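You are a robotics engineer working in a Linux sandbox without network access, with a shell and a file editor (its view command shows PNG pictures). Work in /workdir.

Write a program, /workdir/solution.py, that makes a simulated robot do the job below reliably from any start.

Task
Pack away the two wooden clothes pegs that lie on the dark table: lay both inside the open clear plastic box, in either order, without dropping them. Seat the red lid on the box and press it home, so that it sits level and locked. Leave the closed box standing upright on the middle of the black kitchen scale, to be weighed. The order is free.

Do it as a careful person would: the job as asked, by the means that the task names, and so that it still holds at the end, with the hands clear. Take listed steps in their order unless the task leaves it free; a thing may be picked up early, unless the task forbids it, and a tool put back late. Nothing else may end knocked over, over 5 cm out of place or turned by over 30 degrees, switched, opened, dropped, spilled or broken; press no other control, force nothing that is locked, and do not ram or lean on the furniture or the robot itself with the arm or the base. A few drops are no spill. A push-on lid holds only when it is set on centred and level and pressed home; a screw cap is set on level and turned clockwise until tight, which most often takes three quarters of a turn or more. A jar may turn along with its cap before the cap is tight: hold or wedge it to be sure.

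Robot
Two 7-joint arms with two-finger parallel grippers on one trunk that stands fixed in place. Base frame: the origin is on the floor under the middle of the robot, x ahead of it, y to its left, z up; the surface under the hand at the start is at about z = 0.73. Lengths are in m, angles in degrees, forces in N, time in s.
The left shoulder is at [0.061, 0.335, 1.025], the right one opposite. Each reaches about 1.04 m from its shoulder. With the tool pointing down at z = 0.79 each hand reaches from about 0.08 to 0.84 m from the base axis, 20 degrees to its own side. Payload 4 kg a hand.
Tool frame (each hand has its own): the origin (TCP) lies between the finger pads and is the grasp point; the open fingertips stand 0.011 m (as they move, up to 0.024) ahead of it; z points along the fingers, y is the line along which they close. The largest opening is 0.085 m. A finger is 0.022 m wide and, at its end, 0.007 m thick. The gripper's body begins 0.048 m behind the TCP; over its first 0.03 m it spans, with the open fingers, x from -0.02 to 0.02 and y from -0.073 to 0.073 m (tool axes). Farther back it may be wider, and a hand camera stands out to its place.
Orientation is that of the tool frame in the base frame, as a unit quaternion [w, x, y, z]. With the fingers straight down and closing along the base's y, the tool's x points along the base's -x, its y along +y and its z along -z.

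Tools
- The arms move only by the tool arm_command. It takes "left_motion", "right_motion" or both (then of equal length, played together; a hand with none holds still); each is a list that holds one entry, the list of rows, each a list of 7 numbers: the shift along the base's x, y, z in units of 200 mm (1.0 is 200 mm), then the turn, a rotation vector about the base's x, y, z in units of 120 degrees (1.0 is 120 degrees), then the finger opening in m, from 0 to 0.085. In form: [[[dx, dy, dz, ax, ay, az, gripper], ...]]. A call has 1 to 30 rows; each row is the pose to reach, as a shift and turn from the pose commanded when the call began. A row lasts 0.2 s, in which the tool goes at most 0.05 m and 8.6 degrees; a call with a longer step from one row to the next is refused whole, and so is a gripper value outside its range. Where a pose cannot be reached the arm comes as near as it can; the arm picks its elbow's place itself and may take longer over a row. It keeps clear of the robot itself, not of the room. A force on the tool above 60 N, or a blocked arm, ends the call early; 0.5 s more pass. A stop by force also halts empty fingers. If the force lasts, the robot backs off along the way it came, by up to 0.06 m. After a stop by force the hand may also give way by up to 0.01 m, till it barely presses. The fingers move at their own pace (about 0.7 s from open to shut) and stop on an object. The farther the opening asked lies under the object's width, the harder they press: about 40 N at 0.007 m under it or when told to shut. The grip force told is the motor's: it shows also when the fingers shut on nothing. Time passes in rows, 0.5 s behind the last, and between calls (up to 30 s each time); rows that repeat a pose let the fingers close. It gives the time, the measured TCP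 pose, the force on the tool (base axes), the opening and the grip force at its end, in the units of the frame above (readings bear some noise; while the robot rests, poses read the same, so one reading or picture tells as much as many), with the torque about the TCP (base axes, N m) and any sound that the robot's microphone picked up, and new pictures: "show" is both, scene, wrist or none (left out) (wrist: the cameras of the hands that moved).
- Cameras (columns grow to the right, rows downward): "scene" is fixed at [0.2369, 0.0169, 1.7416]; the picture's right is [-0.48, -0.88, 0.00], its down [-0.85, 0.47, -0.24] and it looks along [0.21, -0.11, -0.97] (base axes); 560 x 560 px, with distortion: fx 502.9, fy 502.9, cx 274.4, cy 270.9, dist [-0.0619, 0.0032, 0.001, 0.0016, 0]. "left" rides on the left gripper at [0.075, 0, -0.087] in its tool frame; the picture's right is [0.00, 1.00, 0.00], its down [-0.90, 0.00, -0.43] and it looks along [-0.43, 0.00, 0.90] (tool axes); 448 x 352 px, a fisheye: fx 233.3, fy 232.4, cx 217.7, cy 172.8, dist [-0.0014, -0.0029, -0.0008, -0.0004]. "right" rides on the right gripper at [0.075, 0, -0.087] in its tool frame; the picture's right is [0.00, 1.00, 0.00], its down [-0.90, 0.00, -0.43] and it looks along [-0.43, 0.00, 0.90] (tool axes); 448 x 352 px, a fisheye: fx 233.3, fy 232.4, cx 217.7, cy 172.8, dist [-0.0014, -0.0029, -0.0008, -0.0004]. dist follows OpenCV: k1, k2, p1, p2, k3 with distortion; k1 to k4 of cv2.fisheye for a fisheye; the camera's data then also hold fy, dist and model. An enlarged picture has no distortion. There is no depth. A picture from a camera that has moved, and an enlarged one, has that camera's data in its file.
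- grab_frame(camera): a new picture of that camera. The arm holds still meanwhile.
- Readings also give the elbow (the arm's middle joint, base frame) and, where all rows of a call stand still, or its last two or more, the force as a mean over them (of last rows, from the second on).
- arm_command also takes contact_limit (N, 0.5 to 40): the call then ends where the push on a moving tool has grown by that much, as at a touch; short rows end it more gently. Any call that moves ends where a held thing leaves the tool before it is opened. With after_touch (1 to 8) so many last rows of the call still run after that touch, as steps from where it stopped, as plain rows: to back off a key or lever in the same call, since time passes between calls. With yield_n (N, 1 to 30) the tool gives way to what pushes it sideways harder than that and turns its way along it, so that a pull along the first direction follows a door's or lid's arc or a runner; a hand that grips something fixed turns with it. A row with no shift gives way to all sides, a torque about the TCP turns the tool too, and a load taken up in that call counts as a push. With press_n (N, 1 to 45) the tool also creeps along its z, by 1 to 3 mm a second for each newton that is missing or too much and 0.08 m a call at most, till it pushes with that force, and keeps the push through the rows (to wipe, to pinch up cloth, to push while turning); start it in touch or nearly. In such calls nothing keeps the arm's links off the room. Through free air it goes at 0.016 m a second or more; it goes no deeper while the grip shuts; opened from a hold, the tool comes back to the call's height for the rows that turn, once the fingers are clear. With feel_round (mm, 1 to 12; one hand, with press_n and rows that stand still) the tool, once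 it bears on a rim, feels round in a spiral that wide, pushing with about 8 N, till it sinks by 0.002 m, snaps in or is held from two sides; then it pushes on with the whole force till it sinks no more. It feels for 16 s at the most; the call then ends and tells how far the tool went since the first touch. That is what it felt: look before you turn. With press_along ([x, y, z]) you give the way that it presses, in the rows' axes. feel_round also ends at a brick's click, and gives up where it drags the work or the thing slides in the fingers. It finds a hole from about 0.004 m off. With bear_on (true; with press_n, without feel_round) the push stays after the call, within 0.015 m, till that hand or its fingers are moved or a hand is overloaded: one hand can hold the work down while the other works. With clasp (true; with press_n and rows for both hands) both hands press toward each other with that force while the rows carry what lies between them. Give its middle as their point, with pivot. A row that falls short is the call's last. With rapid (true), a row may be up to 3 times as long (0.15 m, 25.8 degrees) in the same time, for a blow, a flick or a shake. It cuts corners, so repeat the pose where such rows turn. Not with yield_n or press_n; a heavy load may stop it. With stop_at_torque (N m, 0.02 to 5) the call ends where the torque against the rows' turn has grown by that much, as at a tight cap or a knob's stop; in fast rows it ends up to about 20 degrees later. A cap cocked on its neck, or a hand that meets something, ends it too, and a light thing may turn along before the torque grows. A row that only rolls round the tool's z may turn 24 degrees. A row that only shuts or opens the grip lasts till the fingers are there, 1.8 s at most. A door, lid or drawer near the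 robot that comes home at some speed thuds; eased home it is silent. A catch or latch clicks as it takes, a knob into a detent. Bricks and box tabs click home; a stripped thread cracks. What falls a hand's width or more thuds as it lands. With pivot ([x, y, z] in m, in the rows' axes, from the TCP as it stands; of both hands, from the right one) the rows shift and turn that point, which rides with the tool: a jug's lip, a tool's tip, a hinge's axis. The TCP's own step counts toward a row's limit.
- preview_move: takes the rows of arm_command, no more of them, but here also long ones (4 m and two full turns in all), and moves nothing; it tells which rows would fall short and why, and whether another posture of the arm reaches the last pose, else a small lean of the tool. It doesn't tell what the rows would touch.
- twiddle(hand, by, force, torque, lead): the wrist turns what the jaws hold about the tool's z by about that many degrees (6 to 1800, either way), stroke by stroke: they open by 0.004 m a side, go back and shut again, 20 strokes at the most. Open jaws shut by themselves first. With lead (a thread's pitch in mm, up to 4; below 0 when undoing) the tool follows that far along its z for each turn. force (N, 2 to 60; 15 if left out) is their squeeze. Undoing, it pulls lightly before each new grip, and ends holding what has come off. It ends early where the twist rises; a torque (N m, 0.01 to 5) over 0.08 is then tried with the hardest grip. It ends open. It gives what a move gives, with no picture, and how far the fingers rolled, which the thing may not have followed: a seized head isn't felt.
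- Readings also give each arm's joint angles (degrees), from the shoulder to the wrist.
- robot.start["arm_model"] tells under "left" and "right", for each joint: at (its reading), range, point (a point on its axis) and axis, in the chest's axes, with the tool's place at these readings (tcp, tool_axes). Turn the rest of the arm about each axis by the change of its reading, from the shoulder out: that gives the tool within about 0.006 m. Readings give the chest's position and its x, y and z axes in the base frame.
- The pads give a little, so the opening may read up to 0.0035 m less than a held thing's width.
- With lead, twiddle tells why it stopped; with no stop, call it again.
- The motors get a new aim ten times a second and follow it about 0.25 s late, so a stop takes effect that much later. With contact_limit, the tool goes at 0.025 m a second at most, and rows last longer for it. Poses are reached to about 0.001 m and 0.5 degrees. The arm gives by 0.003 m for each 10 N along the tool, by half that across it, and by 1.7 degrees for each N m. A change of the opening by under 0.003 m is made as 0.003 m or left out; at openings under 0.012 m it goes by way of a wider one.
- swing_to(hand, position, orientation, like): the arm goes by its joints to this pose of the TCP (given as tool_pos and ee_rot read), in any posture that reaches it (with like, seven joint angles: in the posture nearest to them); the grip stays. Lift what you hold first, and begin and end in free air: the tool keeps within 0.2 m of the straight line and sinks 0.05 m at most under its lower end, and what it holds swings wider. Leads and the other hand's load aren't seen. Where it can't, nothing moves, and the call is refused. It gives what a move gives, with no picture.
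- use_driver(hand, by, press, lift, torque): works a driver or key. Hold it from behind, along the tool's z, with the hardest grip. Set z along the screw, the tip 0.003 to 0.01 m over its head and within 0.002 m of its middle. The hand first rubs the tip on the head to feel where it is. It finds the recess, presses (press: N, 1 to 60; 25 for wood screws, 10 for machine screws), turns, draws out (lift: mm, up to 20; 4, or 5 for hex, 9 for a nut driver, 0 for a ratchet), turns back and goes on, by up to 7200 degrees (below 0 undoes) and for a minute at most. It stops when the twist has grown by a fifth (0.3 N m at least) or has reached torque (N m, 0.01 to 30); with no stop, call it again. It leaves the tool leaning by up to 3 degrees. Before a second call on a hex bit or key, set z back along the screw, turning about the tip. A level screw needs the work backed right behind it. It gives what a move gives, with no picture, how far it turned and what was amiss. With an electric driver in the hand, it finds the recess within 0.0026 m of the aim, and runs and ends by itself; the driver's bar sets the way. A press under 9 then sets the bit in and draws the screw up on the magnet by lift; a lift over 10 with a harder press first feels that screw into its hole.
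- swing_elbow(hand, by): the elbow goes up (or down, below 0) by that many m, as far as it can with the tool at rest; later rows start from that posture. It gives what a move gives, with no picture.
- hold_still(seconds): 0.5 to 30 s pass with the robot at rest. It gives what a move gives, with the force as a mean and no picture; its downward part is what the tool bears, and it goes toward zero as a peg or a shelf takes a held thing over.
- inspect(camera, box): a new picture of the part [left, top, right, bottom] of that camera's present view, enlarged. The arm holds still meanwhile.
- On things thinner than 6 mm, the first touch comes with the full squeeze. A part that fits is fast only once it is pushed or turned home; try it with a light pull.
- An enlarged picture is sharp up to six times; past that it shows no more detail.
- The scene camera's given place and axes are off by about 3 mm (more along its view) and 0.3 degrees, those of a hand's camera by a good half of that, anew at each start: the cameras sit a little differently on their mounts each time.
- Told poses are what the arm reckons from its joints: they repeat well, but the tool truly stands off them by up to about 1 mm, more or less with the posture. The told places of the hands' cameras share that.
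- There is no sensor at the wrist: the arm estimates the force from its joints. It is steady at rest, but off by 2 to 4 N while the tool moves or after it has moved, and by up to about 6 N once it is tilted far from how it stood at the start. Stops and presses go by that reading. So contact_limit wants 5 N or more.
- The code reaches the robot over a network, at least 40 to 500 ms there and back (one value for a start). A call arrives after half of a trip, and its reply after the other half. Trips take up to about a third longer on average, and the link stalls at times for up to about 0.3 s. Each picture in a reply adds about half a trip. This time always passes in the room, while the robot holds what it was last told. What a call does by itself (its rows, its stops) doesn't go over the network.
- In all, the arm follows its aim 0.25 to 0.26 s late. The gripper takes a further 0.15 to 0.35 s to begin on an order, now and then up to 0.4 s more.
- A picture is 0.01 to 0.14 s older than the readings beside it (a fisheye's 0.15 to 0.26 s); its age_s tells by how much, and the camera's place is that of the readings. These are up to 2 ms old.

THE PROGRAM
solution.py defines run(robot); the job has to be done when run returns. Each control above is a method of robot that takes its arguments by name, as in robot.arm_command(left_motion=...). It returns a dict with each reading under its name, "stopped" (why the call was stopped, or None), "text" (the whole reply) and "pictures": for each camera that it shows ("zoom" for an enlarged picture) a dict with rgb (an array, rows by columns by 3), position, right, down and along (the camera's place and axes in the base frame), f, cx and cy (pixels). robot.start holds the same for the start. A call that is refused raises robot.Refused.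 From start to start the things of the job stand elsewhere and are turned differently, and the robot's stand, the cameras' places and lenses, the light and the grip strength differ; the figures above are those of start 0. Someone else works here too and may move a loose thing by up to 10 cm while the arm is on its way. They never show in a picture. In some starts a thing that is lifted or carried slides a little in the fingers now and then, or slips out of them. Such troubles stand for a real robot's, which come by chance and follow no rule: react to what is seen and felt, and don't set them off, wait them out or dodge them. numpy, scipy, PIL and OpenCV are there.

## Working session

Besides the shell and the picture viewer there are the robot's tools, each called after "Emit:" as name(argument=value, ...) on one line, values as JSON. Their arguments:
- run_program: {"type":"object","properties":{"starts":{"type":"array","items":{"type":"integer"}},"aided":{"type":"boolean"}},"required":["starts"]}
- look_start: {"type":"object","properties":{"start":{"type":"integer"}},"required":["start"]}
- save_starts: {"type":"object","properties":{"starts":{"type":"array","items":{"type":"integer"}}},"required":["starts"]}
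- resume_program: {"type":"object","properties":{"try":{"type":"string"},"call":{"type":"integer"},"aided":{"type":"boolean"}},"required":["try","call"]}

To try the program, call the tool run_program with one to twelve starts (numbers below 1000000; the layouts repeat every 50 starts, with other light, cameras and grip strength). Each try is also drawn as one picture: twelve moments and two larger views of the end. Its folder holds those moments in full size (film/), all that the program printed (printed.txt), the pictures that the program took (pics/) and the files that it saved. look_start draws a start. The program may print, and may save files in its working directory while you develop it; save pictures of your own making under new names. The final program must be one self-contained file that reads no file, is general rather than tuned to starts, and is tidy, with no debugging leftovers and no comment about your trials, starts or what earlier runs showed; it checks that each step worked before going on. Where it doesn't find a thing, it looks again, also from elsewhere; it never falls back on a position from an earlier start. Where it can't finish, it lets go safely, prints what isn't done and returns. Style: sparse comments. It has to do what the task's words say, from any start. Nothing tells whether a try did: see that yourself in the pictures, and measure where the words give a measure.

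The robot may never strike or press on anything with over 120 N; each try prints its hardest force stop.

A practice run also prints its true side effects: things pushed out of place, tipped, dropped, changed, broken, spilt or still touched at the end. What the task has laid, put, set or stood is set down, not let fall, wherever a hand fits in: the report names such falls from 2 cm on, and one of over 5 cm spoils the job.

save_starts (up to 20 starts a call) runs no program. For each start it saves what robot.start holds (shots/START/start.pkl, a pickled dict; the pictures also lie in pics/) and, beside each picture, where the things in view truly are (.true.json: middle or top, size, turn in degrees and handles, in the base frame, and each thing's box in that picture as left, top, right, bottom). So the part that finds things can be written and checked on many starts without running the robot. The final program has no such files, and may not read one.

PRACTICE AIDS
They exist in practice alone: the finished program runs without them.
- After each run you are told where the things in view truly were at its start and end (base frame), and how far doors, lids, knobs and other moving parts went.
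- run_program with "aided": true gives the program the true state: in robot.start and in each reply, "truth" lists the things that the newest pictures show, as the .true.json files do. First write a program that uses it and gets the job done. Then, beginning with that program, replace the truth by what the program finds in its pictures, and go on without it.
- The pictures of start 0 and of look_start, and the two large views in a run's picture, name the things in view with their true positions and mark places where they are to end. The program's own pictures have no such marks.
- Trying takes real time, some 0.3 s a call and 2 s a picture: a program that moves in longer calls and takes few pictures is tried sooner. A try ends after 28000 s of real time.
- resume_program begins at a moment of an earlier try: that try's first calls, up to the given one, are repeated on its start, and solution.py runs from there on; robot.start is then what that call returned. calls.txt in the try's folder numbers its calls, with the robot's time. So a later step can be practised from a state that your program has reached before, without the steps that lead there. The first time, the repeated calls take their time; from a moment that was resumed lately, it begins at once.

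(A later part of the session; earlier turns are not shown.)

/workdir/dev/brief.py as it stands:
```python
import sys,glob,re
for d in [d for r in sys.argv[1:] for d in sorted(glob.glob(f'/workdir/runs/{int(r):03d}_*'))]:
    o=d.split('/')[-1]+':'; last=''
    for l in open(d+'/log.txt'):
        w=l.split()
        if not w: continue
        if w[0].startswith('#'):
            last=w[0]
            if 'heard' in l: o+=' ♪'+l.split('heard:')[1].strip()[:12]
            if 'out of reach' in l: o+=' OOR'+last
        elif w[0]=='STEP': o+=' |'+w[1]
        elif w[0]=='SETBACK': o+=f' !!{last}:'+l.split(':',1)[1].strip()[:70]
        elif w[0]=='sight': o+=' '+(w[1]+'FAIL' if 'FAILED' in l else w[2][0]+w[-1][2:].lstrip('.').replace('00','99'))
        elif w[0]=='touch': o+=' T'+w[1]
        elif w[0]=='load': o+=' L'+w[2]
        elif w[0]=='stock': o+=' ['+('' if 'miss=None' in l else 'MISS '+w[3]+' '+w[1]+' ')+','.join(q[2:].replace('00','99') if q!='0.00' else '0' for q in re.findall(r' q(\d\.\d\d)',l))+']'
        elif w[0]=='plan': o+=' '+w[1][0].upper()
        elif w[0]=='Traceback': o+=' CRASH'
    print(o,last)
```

```bash
cd /workdir; python3 dev/brief.py 15; ls runs | tail -20; wc -l dev/*.py; cat dev/motion.py
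```

```text
015_start11: [79,99,99,90,86] |calibrate s86 s80 s76 s81 [83,99,99,86,85] |place_box R b99 v10FAIL !!#28:a thing is not where it was [82,99,99,90,90] |place_box R b86 b86 b90 b79 T0.9 [79,99,99,90,86] |pack_peg R p99 p93 p91 b86 T-0.5 b93 L1.09 [80,99,99,86] |pack_peg L p55 v24FAIL !!#82:a thing is not where it was [79,99,99,87] |pack_peg L p25 v27FAIL !!#93:a thing is not where it was [78,99,99,88] |pack_peg L p99 p99 p95 L T-0.1 [78,99,99,81] |pack_peg L p99 p95 p90 b99 T-1.5 b93 L2.09 [79,99,99] |seat_lid L l99 l99 T-0.0 l97 l78 b82 T-1.1 [74,91] |press_lid l99 l96 T0.1 ♪snap [77,99] |None #178
015_start16: [75,99,92,90,88] |calibrate s88 s78 s75 s84 [79,99,91,91,86] |place_box R b99 b99 b86 b72 T0.7 [76,87,98,89,85] |pack_peg R p92 p84 p87 R T1.1 [80,87,95,85,82] |pack_peg R p98 p96 p94 b99 T3.8 b92 L1.06 [76,88,99,83] |pack_peg R p95 p95 p90 b86 T-1.5 b93 L2.11 [77,88,96] |seat_lid L l99 l99 T0.1 l97 l78 b90 T1.1 [65,97] |press_lid l99 l97 T0.3 ♪snap [66,99] |None #146
015_start2: [62,99,99,82,70] |calibrate s90 s80 s81 s81 [62,99,99,81,68] |place_box R b98 v10FAIL !!#28:a thing is not where it was [67,99,99,80,68] |place_box R b98 b96 b81 b75 T-1.0 [60,90,99,79,68] |pack_peg L p97 p95 p94 b99 T5.5 b99 L1.02 [63,89,99,69] |pack_peg R p96 p96 p95 R T-0.4 [56,88,99,82] |pack_peg R p89 p94 p95 b86 T-1.1 b96 L2.00 [60,89,98] |seat_lid L l99 l99 T0.6 l99 l79 b94 T1.4 [53,99] |press_lid l99 l97 T0.1 ♪snap [54,99] |None #157
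015_start3: [MISS scale v3 ] [74,99,99,85,83] |calibrate s83 s81 s77 s80 [61,99,99,87,85] |place_box R b87 b99 b88 b74 T-0.1 [58,74,99,87,86] |pack_peg R p97 p95 p97 OOR#58 !!#58:the right hand fell short of its aim T0.1 [53,76,98,84,84] |count_pegs b93 L0.00 [52,73,99,87,85] |pack_peg R p99 p96 p88 OOR#84 !!#84:the right hand fell short of its aim T-0.1 [52,72,99,86,84] |count_pegs b94 L0.00 [55,76,99,88,83] |pack_peg L p95 p95 p92 b99 T-1.4 b92 L1.03 [50,76,99,84] |pack_peg R p96 p95 p90 OOR#135 !!#135:the right hand fell short of its aim T0.2 [49,77,99,88] |count_pegs b97 L1.08 [51,75,99,89] |pack_peg R p97 p93 p86 OOR#161 !!#161:the right hand fell short of its aim T-0.6 #167
004_start1
005_start1
006_start1
007_start1
008_start1
009_start1
010_start1
011_start0
012_start1
012_start26
013_start1
013_start11
013_start16
013_start2
014_start1
015_start11
015_start16
015_start2
015_start3
    71 dev/base.py
    19 dev/brief.py
    22 dev/cal.py
    35 dev/cal2.py
   948 dev/core.py
    74 dev/debug.py
    22 dev/e1.py
    13 dev/errs.py
    32 dev/ev.py
   460 dev/job.py
    23 dev/lv.py
    13 dev/mont.py
   137 dev/motion.py
    20 dev/o1.py
    23 dev/o2.py
    18 dev/plan_test.py
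    12 dev/s3.py
    21 dev/summ.py
    11 dev/summ2.py
    12 dev/t.py
     7 dev/t2.py
   351 dev/vision.py
  2344 total


OPEN = 0.085
HAND_LENGTH = 0.31
ARM_SPAN = (0.27, 0.712)
TRAVEL = TABLE + 0.2


class Setback(Exception):
    """A step did not work out."""


def hand_turn(yaw, pitch=0.0, roll=0.0):
    """Fingers down and camera toward yaw; pitch leans the fingers toward the camera's side."""
    return Rotation.from_euler("ZYX", [yaw, -pitch, 180 + roll], degrees=True)


class Arm:
    def __init__(self, robot, name, side):
        self.robot, self.name, self.side = robot, name, side
        self.shoulder = np.array([0.061, 0.335 * side, 1.025])
        self.rest = Pose(np.array([0.35, 0.04 + 0.47 * side, 1.05]), hand_turn(0))
        self.reply = robot.start
        self.grip = min(self.width, OPEN)
        self.camera_shift = np.zeros(3)
        self.taken_at = None
        self.heard_snap = False

    def read(self, what):
        return np.array(self.reply[f"{self.name}_{what}"], float)

    @property
    def pose(self):
        return Pose(self.read("tool_pos"), Rotation.from_quat(np.roll(self.read("ee_rot"), -1)))

    @property
    def width(self):
        return float(self.read("width"))

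    def view(self):
        self.reply = self.robot.hold_still(seconds=0.5)
        view = View(self.robot.grab_frame(camera=self.name)["pictures"][self.name], self.pose, self.width)
        view.eye += self.pose.rot.apply(self.camera_shift)
        return view

    def wrist(self, pose):
        return to_world(pose, [0, 0, -HAND_LENGTH]) - self.shoulder

    def strain(self, pose):
        """How awkward a pose is for this arm; infinite where it is out of reach."""
        wrist = self.wrist(pose)
        span, twist = np.linalg.norm(wrist), abs(wrap(yaw_of(pose) - bearing(wrist)))
        if not ARM_SPAN[0] < span < ARM_SPAN[1] or twist > 135 or wrist[0] < 0.15:
            return np.inf
        across = max(0, -self.side * pose.pos[1] - 0.05)
        return (twist / 135) ** 2 + max(0, span - 0.68) / 0.04 + max(0, 0.35 - span) / 0.1 + across / 0.08

    def within_reach(self, pose):
        wrist = self.wrist(pose)
        excess = np.hypot(*wrist[:2]) - np.sqrt((ARM_SPAN[1] + 0.006) ** 2 - wrist[2] ** 2)
        return Pose(pose.pos - max(excess, 0) * unit(at_height(wrist, 0)), pose.rot)

    def path(self, poses, step):
        """Closely spaced poses, turning the way that keeps the last joint within its range."""
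        def numbers(pose, wound=0.0):
            yaw, pitch, roll = pose.rot.as_euler("ZYX", degrees=True)
            middle = bearing(self.wrist(pose)) + wound
            return np.r_[pose.pos, middle + wrap(yaw - middle), -pitch, wrap(roll - 180)]

        stops = [numbers(self.pose, -0.4 * self.side * self.read("joint angles")[6])] + [numbers(p) for p in poses]
        path = []
        for a, b in zip(stops, stops[1:]):
            count = max(np.linalg.norm((b - a)[:3]) / step, np.abs(b - a)[3:].sum() / min(7.5, 1000 * step))
            path += [Pose(v[:3], hand_turn(*v[3:])) for v in np.linspace(a, b, int(count) + 2)[1:]]
        return path

    def command(self, poses, **options):
        start = self.pose
        rows = [np.r_[(pose.pos - start.pos) / 0.2, (pose.rot * start.rot.inv()).as_rotvec(degrees=True) / 120,
                      self.grip].tolist() for pose in poses]
        self.reply = self.robot.arm_command(**{f"{self.name}_motion": [rows]}, **options)
        self.heard_snap |= any(line.startswith("heard") and ("snap" in line or "click" in line)
                               for line in self.reply["text"].splitlines())
        if self.taken_at and self.width < 0.003:
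            self.taken_at = None
            raise Setback(f"the {self.name} hand is empty")
        return self.reply["stopped"]

    def move(self, *poses, step=0.04, **options):
        """Goes through the poses. With a contact limit it tells whether a touch ended the move."""
        path = self.path(poses, step)
        while path:
            part, path = path[:22], path[22:]
            stopped = self.command(part, **options)
            if stopped and "contact_limit" in options:
                return True
            if stopped or np.linalg.norm(self.pose.pos - part[-1].pos) > 0.008:
                raise Setback(stopped or f"the {self.name} hand fell short of its aim")
        return False

    def creep(self, pose, step=0.005):
        """Goes slowly to a pose where nothing should be in the way."""
        touched = self.move(pose, step=step, contact_limit=8)
        if touched and np.linalg.norm(self.pose.pos - pose.pos) > 0.002:
            raise Setback(f"the {self.name} hand met something")

    def touch_down(self, pose):
        """Lowers the hand until it bears on something; tells how far above the pose that was."""
        touched = False
        if self.pose.pos[2] > pose.pos[2] + 0.014:
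            touched = self.move(raised(pose, 0.008), step=0.003, contact_limit=6)
        if not touched and not self.move(raised(pose, -0.01), step=0.0012, contact_limit=5):
            raise Setback(f"the {self.name} hand found nothing to bear on")
        return self.pose.pos[2] - pose.pos[2]

    def grab(self):
        self.grip, self.taken_at = 0.0, self.pose
        self.command([self.pose] * 3)

    def let_go(self, clearance=0.02):
        self.grip, self.taken_at = float(np.clip(self.width + clearance, 0.016, OPEN)), None
        self.command([self.pose] * 3)
        self.rise(0.07)

    def rise(self, by):
        self.command(self.path([self.within_reach(raised(self.pose, by))], 0.02))

    def travel(self, pose, height=TRAVEL):
        """Up, across and down."""
        ends = [raised(end, max(0, height - end.pos[2])) for end in (self.pose, pose)]
        self.move(*map(self.within_reach, ends + [pose]))

    def park(self):
        if np.linalg.norm(self.pose.pos - self.rest.pos) > 0.02:
            self.travel(self.rest)
            with suppress(self.robot.Refused):
                self.reply = self.robot.swing_elbow(hand=self.name, by=0.2)
```

```bash
cd /workdir; cat dev/job.py
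```

```text
PEG_COUNT = 2
PEG_SLANT = 48
PEG_SPOTS = (-0.018, 0.018)
LID_SEAT = 0.052
HOVER = 0.11
SURE = 0.6
CENTRED = 0.015
MAX_STEPS = 40
MAX_SETBACKS = 12

# hold is the hand's pose in the thing's frame, goal is where the thing is to go.
Plan = namedtuple("Plan", "cost arm hold opening goal")


def covers(thing, shape, pos, margin=0.0):
    return bool(np.all(np.abs(to_local(thing, pos)[:2]) < np.array(shape[0].half) + margin))


def facing(thing, former):
    """Of a symmetric thing's two poses, the one nearer to its former pose."""
    flipped = abs(wrap(yaw_of(thing) - yaw_of(former))) > 90
    return thing._replace(rot=thing.rot * turn(180 * flipped))


def best(things):
    return max(things, key=lambda thing: thing.quality)


def hand_points(opening):
    """Points on the fingers, their links, the camera and the wrist, in the tool frame."""
    half, tip = opening / 2, finger_reach(opening)
    slices = [(tip - 0.004, 0.011, half + 0.007), (0, 0.011, half + 0.013), (-0.02, 0.015, half + 0.027),
              (-0.04, 0.02, 0.05 + 0.55 * half), (-0.06, 0.02, 0.06 + 0.3 * half), (-0.08, 0.02, 0.065)]
    points = [(a * x, b * y, z) for z, x, y in slices for a in (-1, 1) for b in (-1, -0.75, 0.75, 1)]
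    points += [(x, y, z) for x in (0.035, 0.055, 0.075, 0.095) for y in (-0.017, 0.017) for z in (-0.075, -0.1)]
    points += [turn(a).apply([0.045, 0, -z]) for a in range(0, 360, 45) for z in (0.11, 0.15, 0.2, 0.25)]
    return np.array(points)


def grasp_sweep(thing, plan):
    return to_world(compose(thing, plan.hold), hand_points(plan.opening))


def relay_sweep(peg, plan):
    """The hand halfway and at the goal, and the room round the goal for the next grasp."""
    ring = [turn(a).apply([r, 0, 0.008]) for a in range(0, 360, 30) for r in (0.03, 0.065)]
    start, end = grasp_sweep(peg, plan), grasp_sweep(plan.goal, plan)
    return np.vstack([plan.goal.pos + ring, end, (start + end) / 2 + 0.04 * UP])


def rim_hold(shape, outward, flip, pitch):
    """The hand astride the rim of the box or the lid, leaning with the box's tapered wall."""
    inset, height, lean = (0.0025, BOX_HEIGHT, 6.5) if shape is BOX else (0.0057, 0.0375, 0)
    half = shape[0].half[outward % 180 // 90]
    return Pose(turn(outward).apply([half - inset, 0, height]), turn(outward) * turn(lean, "y") * hand_turn(flip, pitch))


def peg_hold(yaw=0, pitch=0, shift=0.0, width=0.012):
    """The hand on a peg, with the lowest corner of the pads just off the table."""
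    sin, cos = np.sin(np.radians(pitch)), np.cos(np.radians(pitch))
    height = 0.002 + finger_reach(width) * cos + 0.011 * sin + 0.004 * sin ** 8
    return Pose(turn(yaw).apply([shift - 0.012 * sin, 0, height]), hand_turn(yaw, pitch))


def packing_pose(arm, box, spot):
    """The hand that lays a peg slantwise on the box's floor, the one way its links fit within the rim."""
    return min((compose(compose(box, Pose([spot, 0, 0.005], turn(PEG_SLANT + flip))), peg_hold()) for flip in (0, 180)),
               key=arm.strain)


def beside(seat, hold):
    """Where the lid waits, so that the hand's camera has both it and the box in view."""
    return compose(seat, Pose([0, -0.108 * np.sign(hold.pos[1]), 0.022], turn(0)))


def hooking(side):
    """Lid poses relative to its seat: one long side dips behind the rim, draws the box square and hinges down."""
    hinge = np.array([0, 0.046 * side, 0])
    for out, height, tilt in ((0.005, 0.014, 9), (0.005, 0.0052, 9), (-0.004, 0.0052, 9),
                              (-0.0032, 0.0052, 9), (-0.0032, 0.004, 0)):
        rot = turn(-tilt * side, "x")
        yield Pose(hinge + [0, out * side, height] - rot.apply(hinge), rot)


def close_up(shape):
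    """The edges that stay crisp from nearby."""
    return BOX[:1] if shape is BOX else shape


def sight(view, shape, thing):
    """The pose of a thing that should be about where it was; no shape stands for a peg."""
    if shape is None:
        pegs = [peg for peg in find_pegs(view, thing.pos, (0.08, 0.08), thing.pos[2], 0.0008) if peg.quality > 0.2]
        found = min(pegs, key=lambda peg: gap(peg.pos, thing.pos), default=None)
    else:
        found = search([view], shape, thing.pos[2], thing, 0.025)
        found = best(fit([view], close_up(shape), guess, rise=0.01, lean=0.1) for guess in (thing, found))
        found = found if found.quality > 0.55 else None
    if found is None or gap(found.pos, thing.pos) > 0.03:
        raise Setback("a thing is not where it was")
    return facing(found, thing)


def sight_level(view, shape, thing):
    """As sight, but level unless the picture clearly says otherwise."""
    found = sight(view, shape, thing)
    if shape is None:
        return found
    level = fit([view], close_up(shape), Pose(found.pos, turn(yaw_of(found))), (0.005, 0.003, 0.003), rise=0.01)
    return found if tilt_of(found) > 3 and found.quality > level.quality + 0.1 else level


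def sight_resting(view, shape, thing):
    """As sight_level, but at its known height unless the picture clearly says otherwise."""
    found = sight_level(view, shape, thing)
    resting = tilt_of(found) < 1 and abs(found.pos[2] - thing.pos[2]) < 0.007
    return found._replace(pos=at_height(found.pos, thing.pos[2])) if resting else found


class Job:
    def __init__(self, robot):
        self.robot = robot
        self.arms = [Arm(robot, "left", 1), Arm(robot, "right", -1)]
        pictures = robot.start["pictures"]
        self.overviews = [View(pictures["scene"])] + [View(pictures[a.name], a.pose, a.width) for a in self.arms]
        self.scene_shift = np.zeros(3)
        self.scale = self.box = self.lid = self.lid_home = None
        self.pegs, self.tried = [], []
        self.packed, self.load_side, self.counted = 0, np.zeros(3), True
        self.calibrated = self.covered = self.askew = self.locked = False

    # Seeing

    def outlooks(self):
        """Views of the table: first with the hands parked, then from above its parts."""
        for arm in self.arms:
            arm.park()
        self.overviews[0] = View(self.robot.grab_frame(camera="scene")["pictures"]["scene"])
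        self.overviews[0].eye += self.scene_shift
        yield self.overviews[0]
        for arm, (x, pitch) in product(self.arms, ((0.35, 0), (0.52, 15), (0.72, 30))):
            arm.grip = OPEN
            self.call(arm, Pose(np.array([x, 0.17 * arm.side - 0.04, TABLE + 0.27]), hand_turn(0, pitch)))
            yield arm.view()

    def survey(self):
        """Finds the things anew, looking from further places as long as one is missing."""
        views = []
        for view in self.outlooks():
            views.append(view)
            missing = self.take_stock(views)
            if not missing:
                return
        raise Setback(f"{missing} is not in sight")

    def take_stock(self, views):
        """Updates where the things are, and names the first one that is needed and missing."""
        scale = search(views, SCALE, near=self.scale)
        if scale.quality < (0.42 if self.scale else SURE):
            return "the scale"
        self.scale = scale
        self.lid = best(self.locate(views, LID, floor) for floor in [TABLE] + [TABLE + LID_SEAT] * bool(self.lid_home))
        if self.lid.quality < SURE:
            return "the lid"
        self.covered = self.lid.pos[2] > TABLE + 0.04
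        if self.covered:
            self.box = raised(self.lid, -LID_SEAT)
            return None
        self.locked = self.askew = False
        self.box = self.locate(views, BOX, TABLE)
        if self.box.quality < SURE:
            return "the box"
        self.pegs = [peg for peg in distinct([peg for view in views for peg in self.pegs_in(view)], 0.025)
                     if peg.quality > 0.35 and not covers(self.box, BOX, peg.pos, -0.008)
                     and not covers(self.lid, LID, peg.pos, 0.005)]
        return "a peg" if self.counted and self.packed < PEG_COUNT and not self.pegs else None

    def locate(self, views, shape, floor):
        """A shape at a height over the table, or as high over the scale."""
        high = search(views, shape, floor + SCALE_HEIGHT, self.pan())
        if high.quality > SURE and covers(self.scale, SCALE, high.pos):
            return high
        return search(views, shape, floor)

    def pegs_in(self, view):
        high = find_pegs(view, self.scale.pos, (0.15, 0.15), TABLE + SCALE_HEIGHT)
        return ([peg for peg in find_pegs(view) if not covers(self.scale, SCALE, peg.pos)]
                + [peg for peg in high if covers(self.scale, SCALE, peg.pos)])

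    def look_down_on(self, thing, arm, twist=None):
        ahead = bearing(thing.pos - arm.shoulder)
        yaw = ahead + (twist or wrap(yaw_of(thing) + 90 - ahead, 180))
        arm.grip = OPEN
        self.call(arm, Pose(at_height(thing.pos, TRAVEL) - turn(yaw).apply([0.03, 0, 0]), hand_turn(yaw)))
        return arm.view()

    # Planning

    def pan(self):
        return compose(self.scale, Pose([PAN_AHEAD, 0, SCALE_HEIGHT], turn(0)))

    def nearest_arm(self, thing):
        return min(self.arms, key=lambda arm: gap(arm.shoulder, thing.pos))

    def packers(self):
        return [arm for arm in self.arms
                if all(np.isfinite(arm.strain(packing_pose(arm, self.box, spot))) for spot in PEG_SPOTS)]

    def clash(self, points):
        """How badly points reach into the known things or into anything else seen on the table."""
        cost = 0.0
        for thing, shape in ((self.scale, SCALE), (self.box, BOX), (self.lid, LID)):
            local = to_local(thing, points)
            depth = np.minimum((shape[0].half - np.abs(local[:, :2])).min(1), shape[0].profile[-1][1] - local[:, 2])
            cost += 4 * (max(0, depth.max() + 0.012) / 0.012) ** 2
        off_pegs = np.all([np.linalg.norm(points - peg.pos, axis=1) > 0.04 for peg in self.pegs], 0)
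        return cost + float(np.sort(clutter(self.overviews, points) * off_pegs)[-6:].sum())

    def cheapest(self, plans, thing, sweep=None):
        """The best plan, counting what its sweep runs into and how often that grasp was made at this place."""
        chosen, least = None, np.inf
        for plan in sorted(plans, key=lambda p: p.cost):
            if plan.cost >= least:
                break
            pose = compose(thing, plan.hold)
            cost = plan.cost + (self.clash(sweep(thing, plan)) if sweep else 0)
            cost += sum(gap(pose.pos, old.pos) < 0.015 and abs(wrap(yaw_of(pose) - yaw_of(old))) < 10 for old in self.tried)
            if cost < least:
                chosen, least = plan, cost
        if chosen is None:
            raise Setback("no hand reaches there")
        self.tried.append(compose(thing, chosen.hold))
        return chosen

    def rim_plans(self, shape, thing, goal, yaws, sides):
        """Ways to carry the box or the lid by its rim to a goal, or to the goal turned by one of the yaws."""
        pitches = (0, 10, 20, 30, 45) if shape is BOX else (0, 10)
        for arm, outward, flip, pitch, yaw in product(self.arms, sides, (-90, 90), pitches, yaws):
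            hold = rim_hold(shape, outward, flip, pitch)
            end = Pose(goal.pos, goal.rot * turn(yaw))
            cost = arm.strain(compose(thing, hold)) + arm.strain(compose(end, hold)) + pitch / 10
            cost += (outward % 180 == 0) + (yaw % 180 > 0) + abs(wrap(yaw_of(end) - yaw_of(thing))) / 180
            yield Plan(cost, arm, hold, 0.038, end)

    def seating_plans(self):
        for plan in self.rim_plans(LID, self.lid, raised(self.box, LID_SEAT), (0, 180), (90, 270)):
            waiting = beside(plan.goal, plan.hold)
            detour = plan.arm.strain(compose(waiting, plan.hold)) + 6 * gap(waiting.pos, self.lid.pos)
            yield plan._replace(cost=plan.cost + detour)

    def peg_plans(self, peg):
        """Upright grasps across the peg's middle go straight to the box; the others fetch it nearer first."""
        packers = self.packers()
        for arm, flip, skew, pitch, end in product(self.arms, (0, 180), (0, -15, 15, -30, 30, -45, 45, 90),
                                                   range(0, 66, 5), (0, -1, 1)):
            width, shift = (PEG_LENGTH, 0.008) if skew == 90 else (0.012, 0.02)
            hold = peg_hold(flip + skew, pitch, end * shift, width)
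            direct = pitch <= 10 and abs(skew) < 20 and not end and arm in packers
            cost = arm.strain(compose(peg, hold)) + pitch / 20 + (pitch / 55) ** 8 + min(abs(skew), 50) / 25
            for room, care in ((0.04, 0), (0.024, 0.5)):
                yield Plan(cost + care + abs(end) + 2 * (not direct), arm, hold,
                           min(room + abs(skew) * 0.0007, OPEN), self.box if direct else None)

    def relay_plans(self, arm, peg, hold):
        """Free places on the table from which the peg can go into the box with an upright hand."""
        packers = self.packers()
        for x, y in product(np.arange(0.44, 0.78, 0.04), np.arange(-0.32, 0.3, 0.04)):
            spot = np.array([x, y, TABLE])
            goal = Pose(spot, turn(bearing(spot - arm.shoulder) - bearing(peg.pos - arm.shoulder)) * peg.rot)
            free = all(gap(spot, other.pos) > 0.09 for other in self.pegs[1:])
            if free and any(0.35 < gap(spot, packer.shoulder) < 0.68 for packer in packers):
                yield Plan(arm.strain(compose(goal, hold)) + 4 * gap(spot, peg.pos), arm, hold, arm.width + 0.02, goal)

    # Handling

    def call(self, arm, pose):
        """Brings one hand to a pose, with the other one out of its way."""
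        for other in self.arms:
            if other is not arm:
                other.park()
        arm.travel(pose)

    def take(self, plan, shape, thing):
        """Grips a thing, looking at it again at each stage of the way down."""
        arm = plan.arm
        arm.grip = plan.opening
        self.call(arm, raised(compose(thing, plan.hold), HOVER))
        self.overviews.append(arm.view())
        thing = sight_resting(self.overviews[-1], shape, thing)
        arm.creep(raised(compose(thing, plan.hold), 0.035))
        thing = sight_resting(arm.view(), shape, thing)
        pose = compose(thing, plan.hold)
        if gap(pose.pos, arm.pose.pos) > 0.004:
            arm.creep(raised(pose, 0.035))
        if shape is LID:
            if abs(arm.touch_down(raised(pose, -0.002))) > 0.006:
                raise Setback("the fingers did not come down in the lid's recess")
            arm.rise(0.0015)
        else:
            arm.creep(pose, 0.003)
        if gap(sight_resting(arm.view(), shape, thing).pos, thing.pos) > 0.008:
            raise Setback("a thing has moved from under the hand")
        arm.grab()
        return thing

    def recover(self):
        """Puts back what a hand still holds, and lifts the hands."""
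        for arm in self.arms:
            with suppress(Setback, self.robot.Refused):
                if arm.taken_at:
                    arm.rise(0.02)
                    height = TABLE + 0.14 if gap(arm.pose.pos, arm.taken_at.pos) > 0.02 else TABLE
                    arm.travel(raised(arm.taken_at, 0.03), height)
                    arm.touch_down(arm.taken_at)
            with suppress(Setback, self.robot.Refused):
                if arm.taken_at:
                    arm.let_go()
                elif arm.pose.pos[2] < TRAVEL:
                    arm.rise(0.05)

    # The steps

    def calibrate(self):
        """Finds how the cameras truly sit, from looks at the scale with each hand turned both ways."""
        shifts = []
        for arm in self.arms:
            slopes, errors = [], []
            for twist in (-70, 70):
                seen = sight_level(self.look_down_on(self.scale, arm, twist), SCALE, self.scale)
                slopes.append(np.c_[arm.pose.rot.as_matrix(), -np.eye(3, 2)])
                errors.append(self.scale.pos - seen.pos)
            solution = np.linalg.lstsq(np.vstack(slopes), np.concatenate(errors), rcond=None)[0]
            arm.camera_shift += np.clip(solution[:3], -0.009, 0.009)
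            shifts.append(at_height(solution[3:], 0))
        self.scene_shift += np.mean(shifts, 0)
        self.calibrated = True

    def place_box(self):
        shape, thing, goal = (LID, self.lid, raised(self.pan(), LID_SEAT)) if self.covered else (BOX, self.box, self.pan())
        plan = self.cheapest(self.rim_plans(shape, thing, goal, range(0, 360, 90), range(0, 360, 90)), thing)
        arm, over = plan.arm, raised(plan.goal, 0.016)
        self.take(plan, shape, thing)
        pose = compose(over, plan.hold)
        arm.move(Pose(at_height(arm.pose.pos, pose.pos[2]), arm.pose.rot), pose, step=0.02)
        pose = compose(plan.goal, relative(sight_resting(arm.view(), shape, over), arm.pose))
        arm.move(raised(pose, 0.012), step=0.01)
        if arm.touch_down(pose) > 0.009:
            raise Setback("the box came down on something")
        arm.let_go()
        self.counted = self.counted and self.packed in (0, PEG_COUNT)

    def pack_peg(self):
        plan = self.cheapest(self.peg_plans(self.pegs[0]), self.pegs[0], grasp_sweep)
        arm, peg = plan.arm, self.take(plan, None, self.pegs[0])
        if plan.goal is None:
            return self.relay_peg(self.cheapest(self.relay_plans(arm, peg, plan.hold), peg, relay_sweep))
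        self.counted = False
        spot = min(PEG_SPOTS, key=lambda x: self.box.rot.apply([x, 0, 0]) @ self.load_side)
        arm.travel(raised(packing_pose(arm, self.box, spot), 0.075), TABLE + 0.13)
        self.box = sight_resting(arm.view(), BOX, self.box)
        pose = packing_pose(arm, self.box, spot)
        arm.move(raised(pose, 0.068), step=0.01)
        if arm.touch_down(pose) > 0.014:
            raise Setback("the peg did not reach the box's floor")
        arm.let_go(0.005)
        self.count_pegs(arm)

    def relay_peg(self, plan):
        arm, pose = plan.arm, compose(plan.goal, plan.hold)
        arm.move(raised(arm.pose, 0.04), raised(pose, 0.04), step=0.02)
        if arm.touch_down(pose) > 0.008:
            raise Setback("the peg came down on something")
        arm.let_go()

    def count_pegs(self, arm=None):
        view = self.look_down_on(self.box, arm or self.nearest_arm(self.box))
        load, self.load_side = box_load(view, sight_resting(view, BOX, self.box))
        self.packed, self.counted = min(PEG_COUNT, round(load)), True

    def seat_lid(self):
        plan = self.cheapest(self.seating_plans(), self.lid)
        arm, lid = plan.arm, self.take(plan, LID, self.lid)
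        self.lid_home = self.lid_home or lid
        waiting = beside(plan.goal, plan.hold)
        pose = compose(waiting, plan.hold)
        arm.move(Pose(at_height(arm.pose.pos, pose.pos[2]), arm.pose.rot), pose, step=0.02)
        view = arm.view()
        hold = relative(sight(view, LID, waiting), arm.pose)
        seat = facing(raised(sight_level(view, BOX, self.box), LID_SEAT), plan.goal)
        arm.move(compose(raised(seat, 0.02), hold), step=0.02)
        way = [compose(compose(seat, pose), hold) for pose in hooking(np.sign(hold.pos[1]))]
        arm.move(*way, step=0.002, contact_limit=8)
        if arm.touch_down(raised(way[-1], -0.004)) > 0.004:
            raise Setback("the lid rests on the rim")
        arm.let_go()

    def press_lid(self):
        arm = self.nearest_arm(self.lid)
        lid = sight_resting(self.look_down_on(self.lid, arm), LID, self.lid)
        self.askew = tilt_of(lid) > 3
        pose = Pose(at_height(lid.pos, self.lid.pos[2] + 0.037), arm.pose.rot)
        if not self.askew:
            arm.grip = 0.0
            arm.move(raised(pose, 0.03))
            if gap(sight(arm.view(), LID, lid).pos, lid.pos) > 0.008:
                raise Setback("a thing has moved from under the hand")
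            self.askew = arm.touch_down(pose) > 0.0035
        for force in (20, 35):
            if not self.askew and not self.locked:
                arm.command([arm.pose] * 12, press_n=force)
                self.locked = any(arm.heard_snap for arm in self.arms)
        arm.rise(0.06)
        self.askew = not self.locked
        if self.askew:
            raise Setback("the lid is not home")

    def remove_lid(self):
        plan = self.cheapest(self.rim_plans(LID, self.lid, self.lid_home, (0, 180), (90, 270)), self.lid)
        arm, pose = plan.arm, compose(plan.goal, plan.hold)
        self.take(plan, LID, self.lid)
        arm.travel(raised(pose, 0.07), arm.pose.pos[2] + 0.03)
        arm.touch_down(pose)
        arm.let_go()

    def next_step(self):
        if not self.calibrated:
            return self.calibrate
        if self.covered and not self.locked:
            return self.remove_lid if self.askew else self.press_lid
        if gap(self.box.pos, self.pan().pos) > CENTRED:
            return self.place_box
        if self.covered:
            return None
        if not self.counted:
            return self.count_pegs
        return self.pack_peg if self.packed < PEG_COUNT else self.seat_lid

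    def finish(self):
        setbacks = 0
        for _ in range(MAX_STEPS):
            try:
                self.survey()
                step = self.next_step()
                if step is None:
                    return True
                step()
            except (Setback, self.robot.Refused) as trouble:
                print(f"Setback: {trouble}")
                self.recover()
                setbacks += 1
                if setbacks == MAX_SETBACKS:
                    break
        return False


def run(robot):
    job = Job(robot)
    print("Done." if job.finish() else "Not done.")
```

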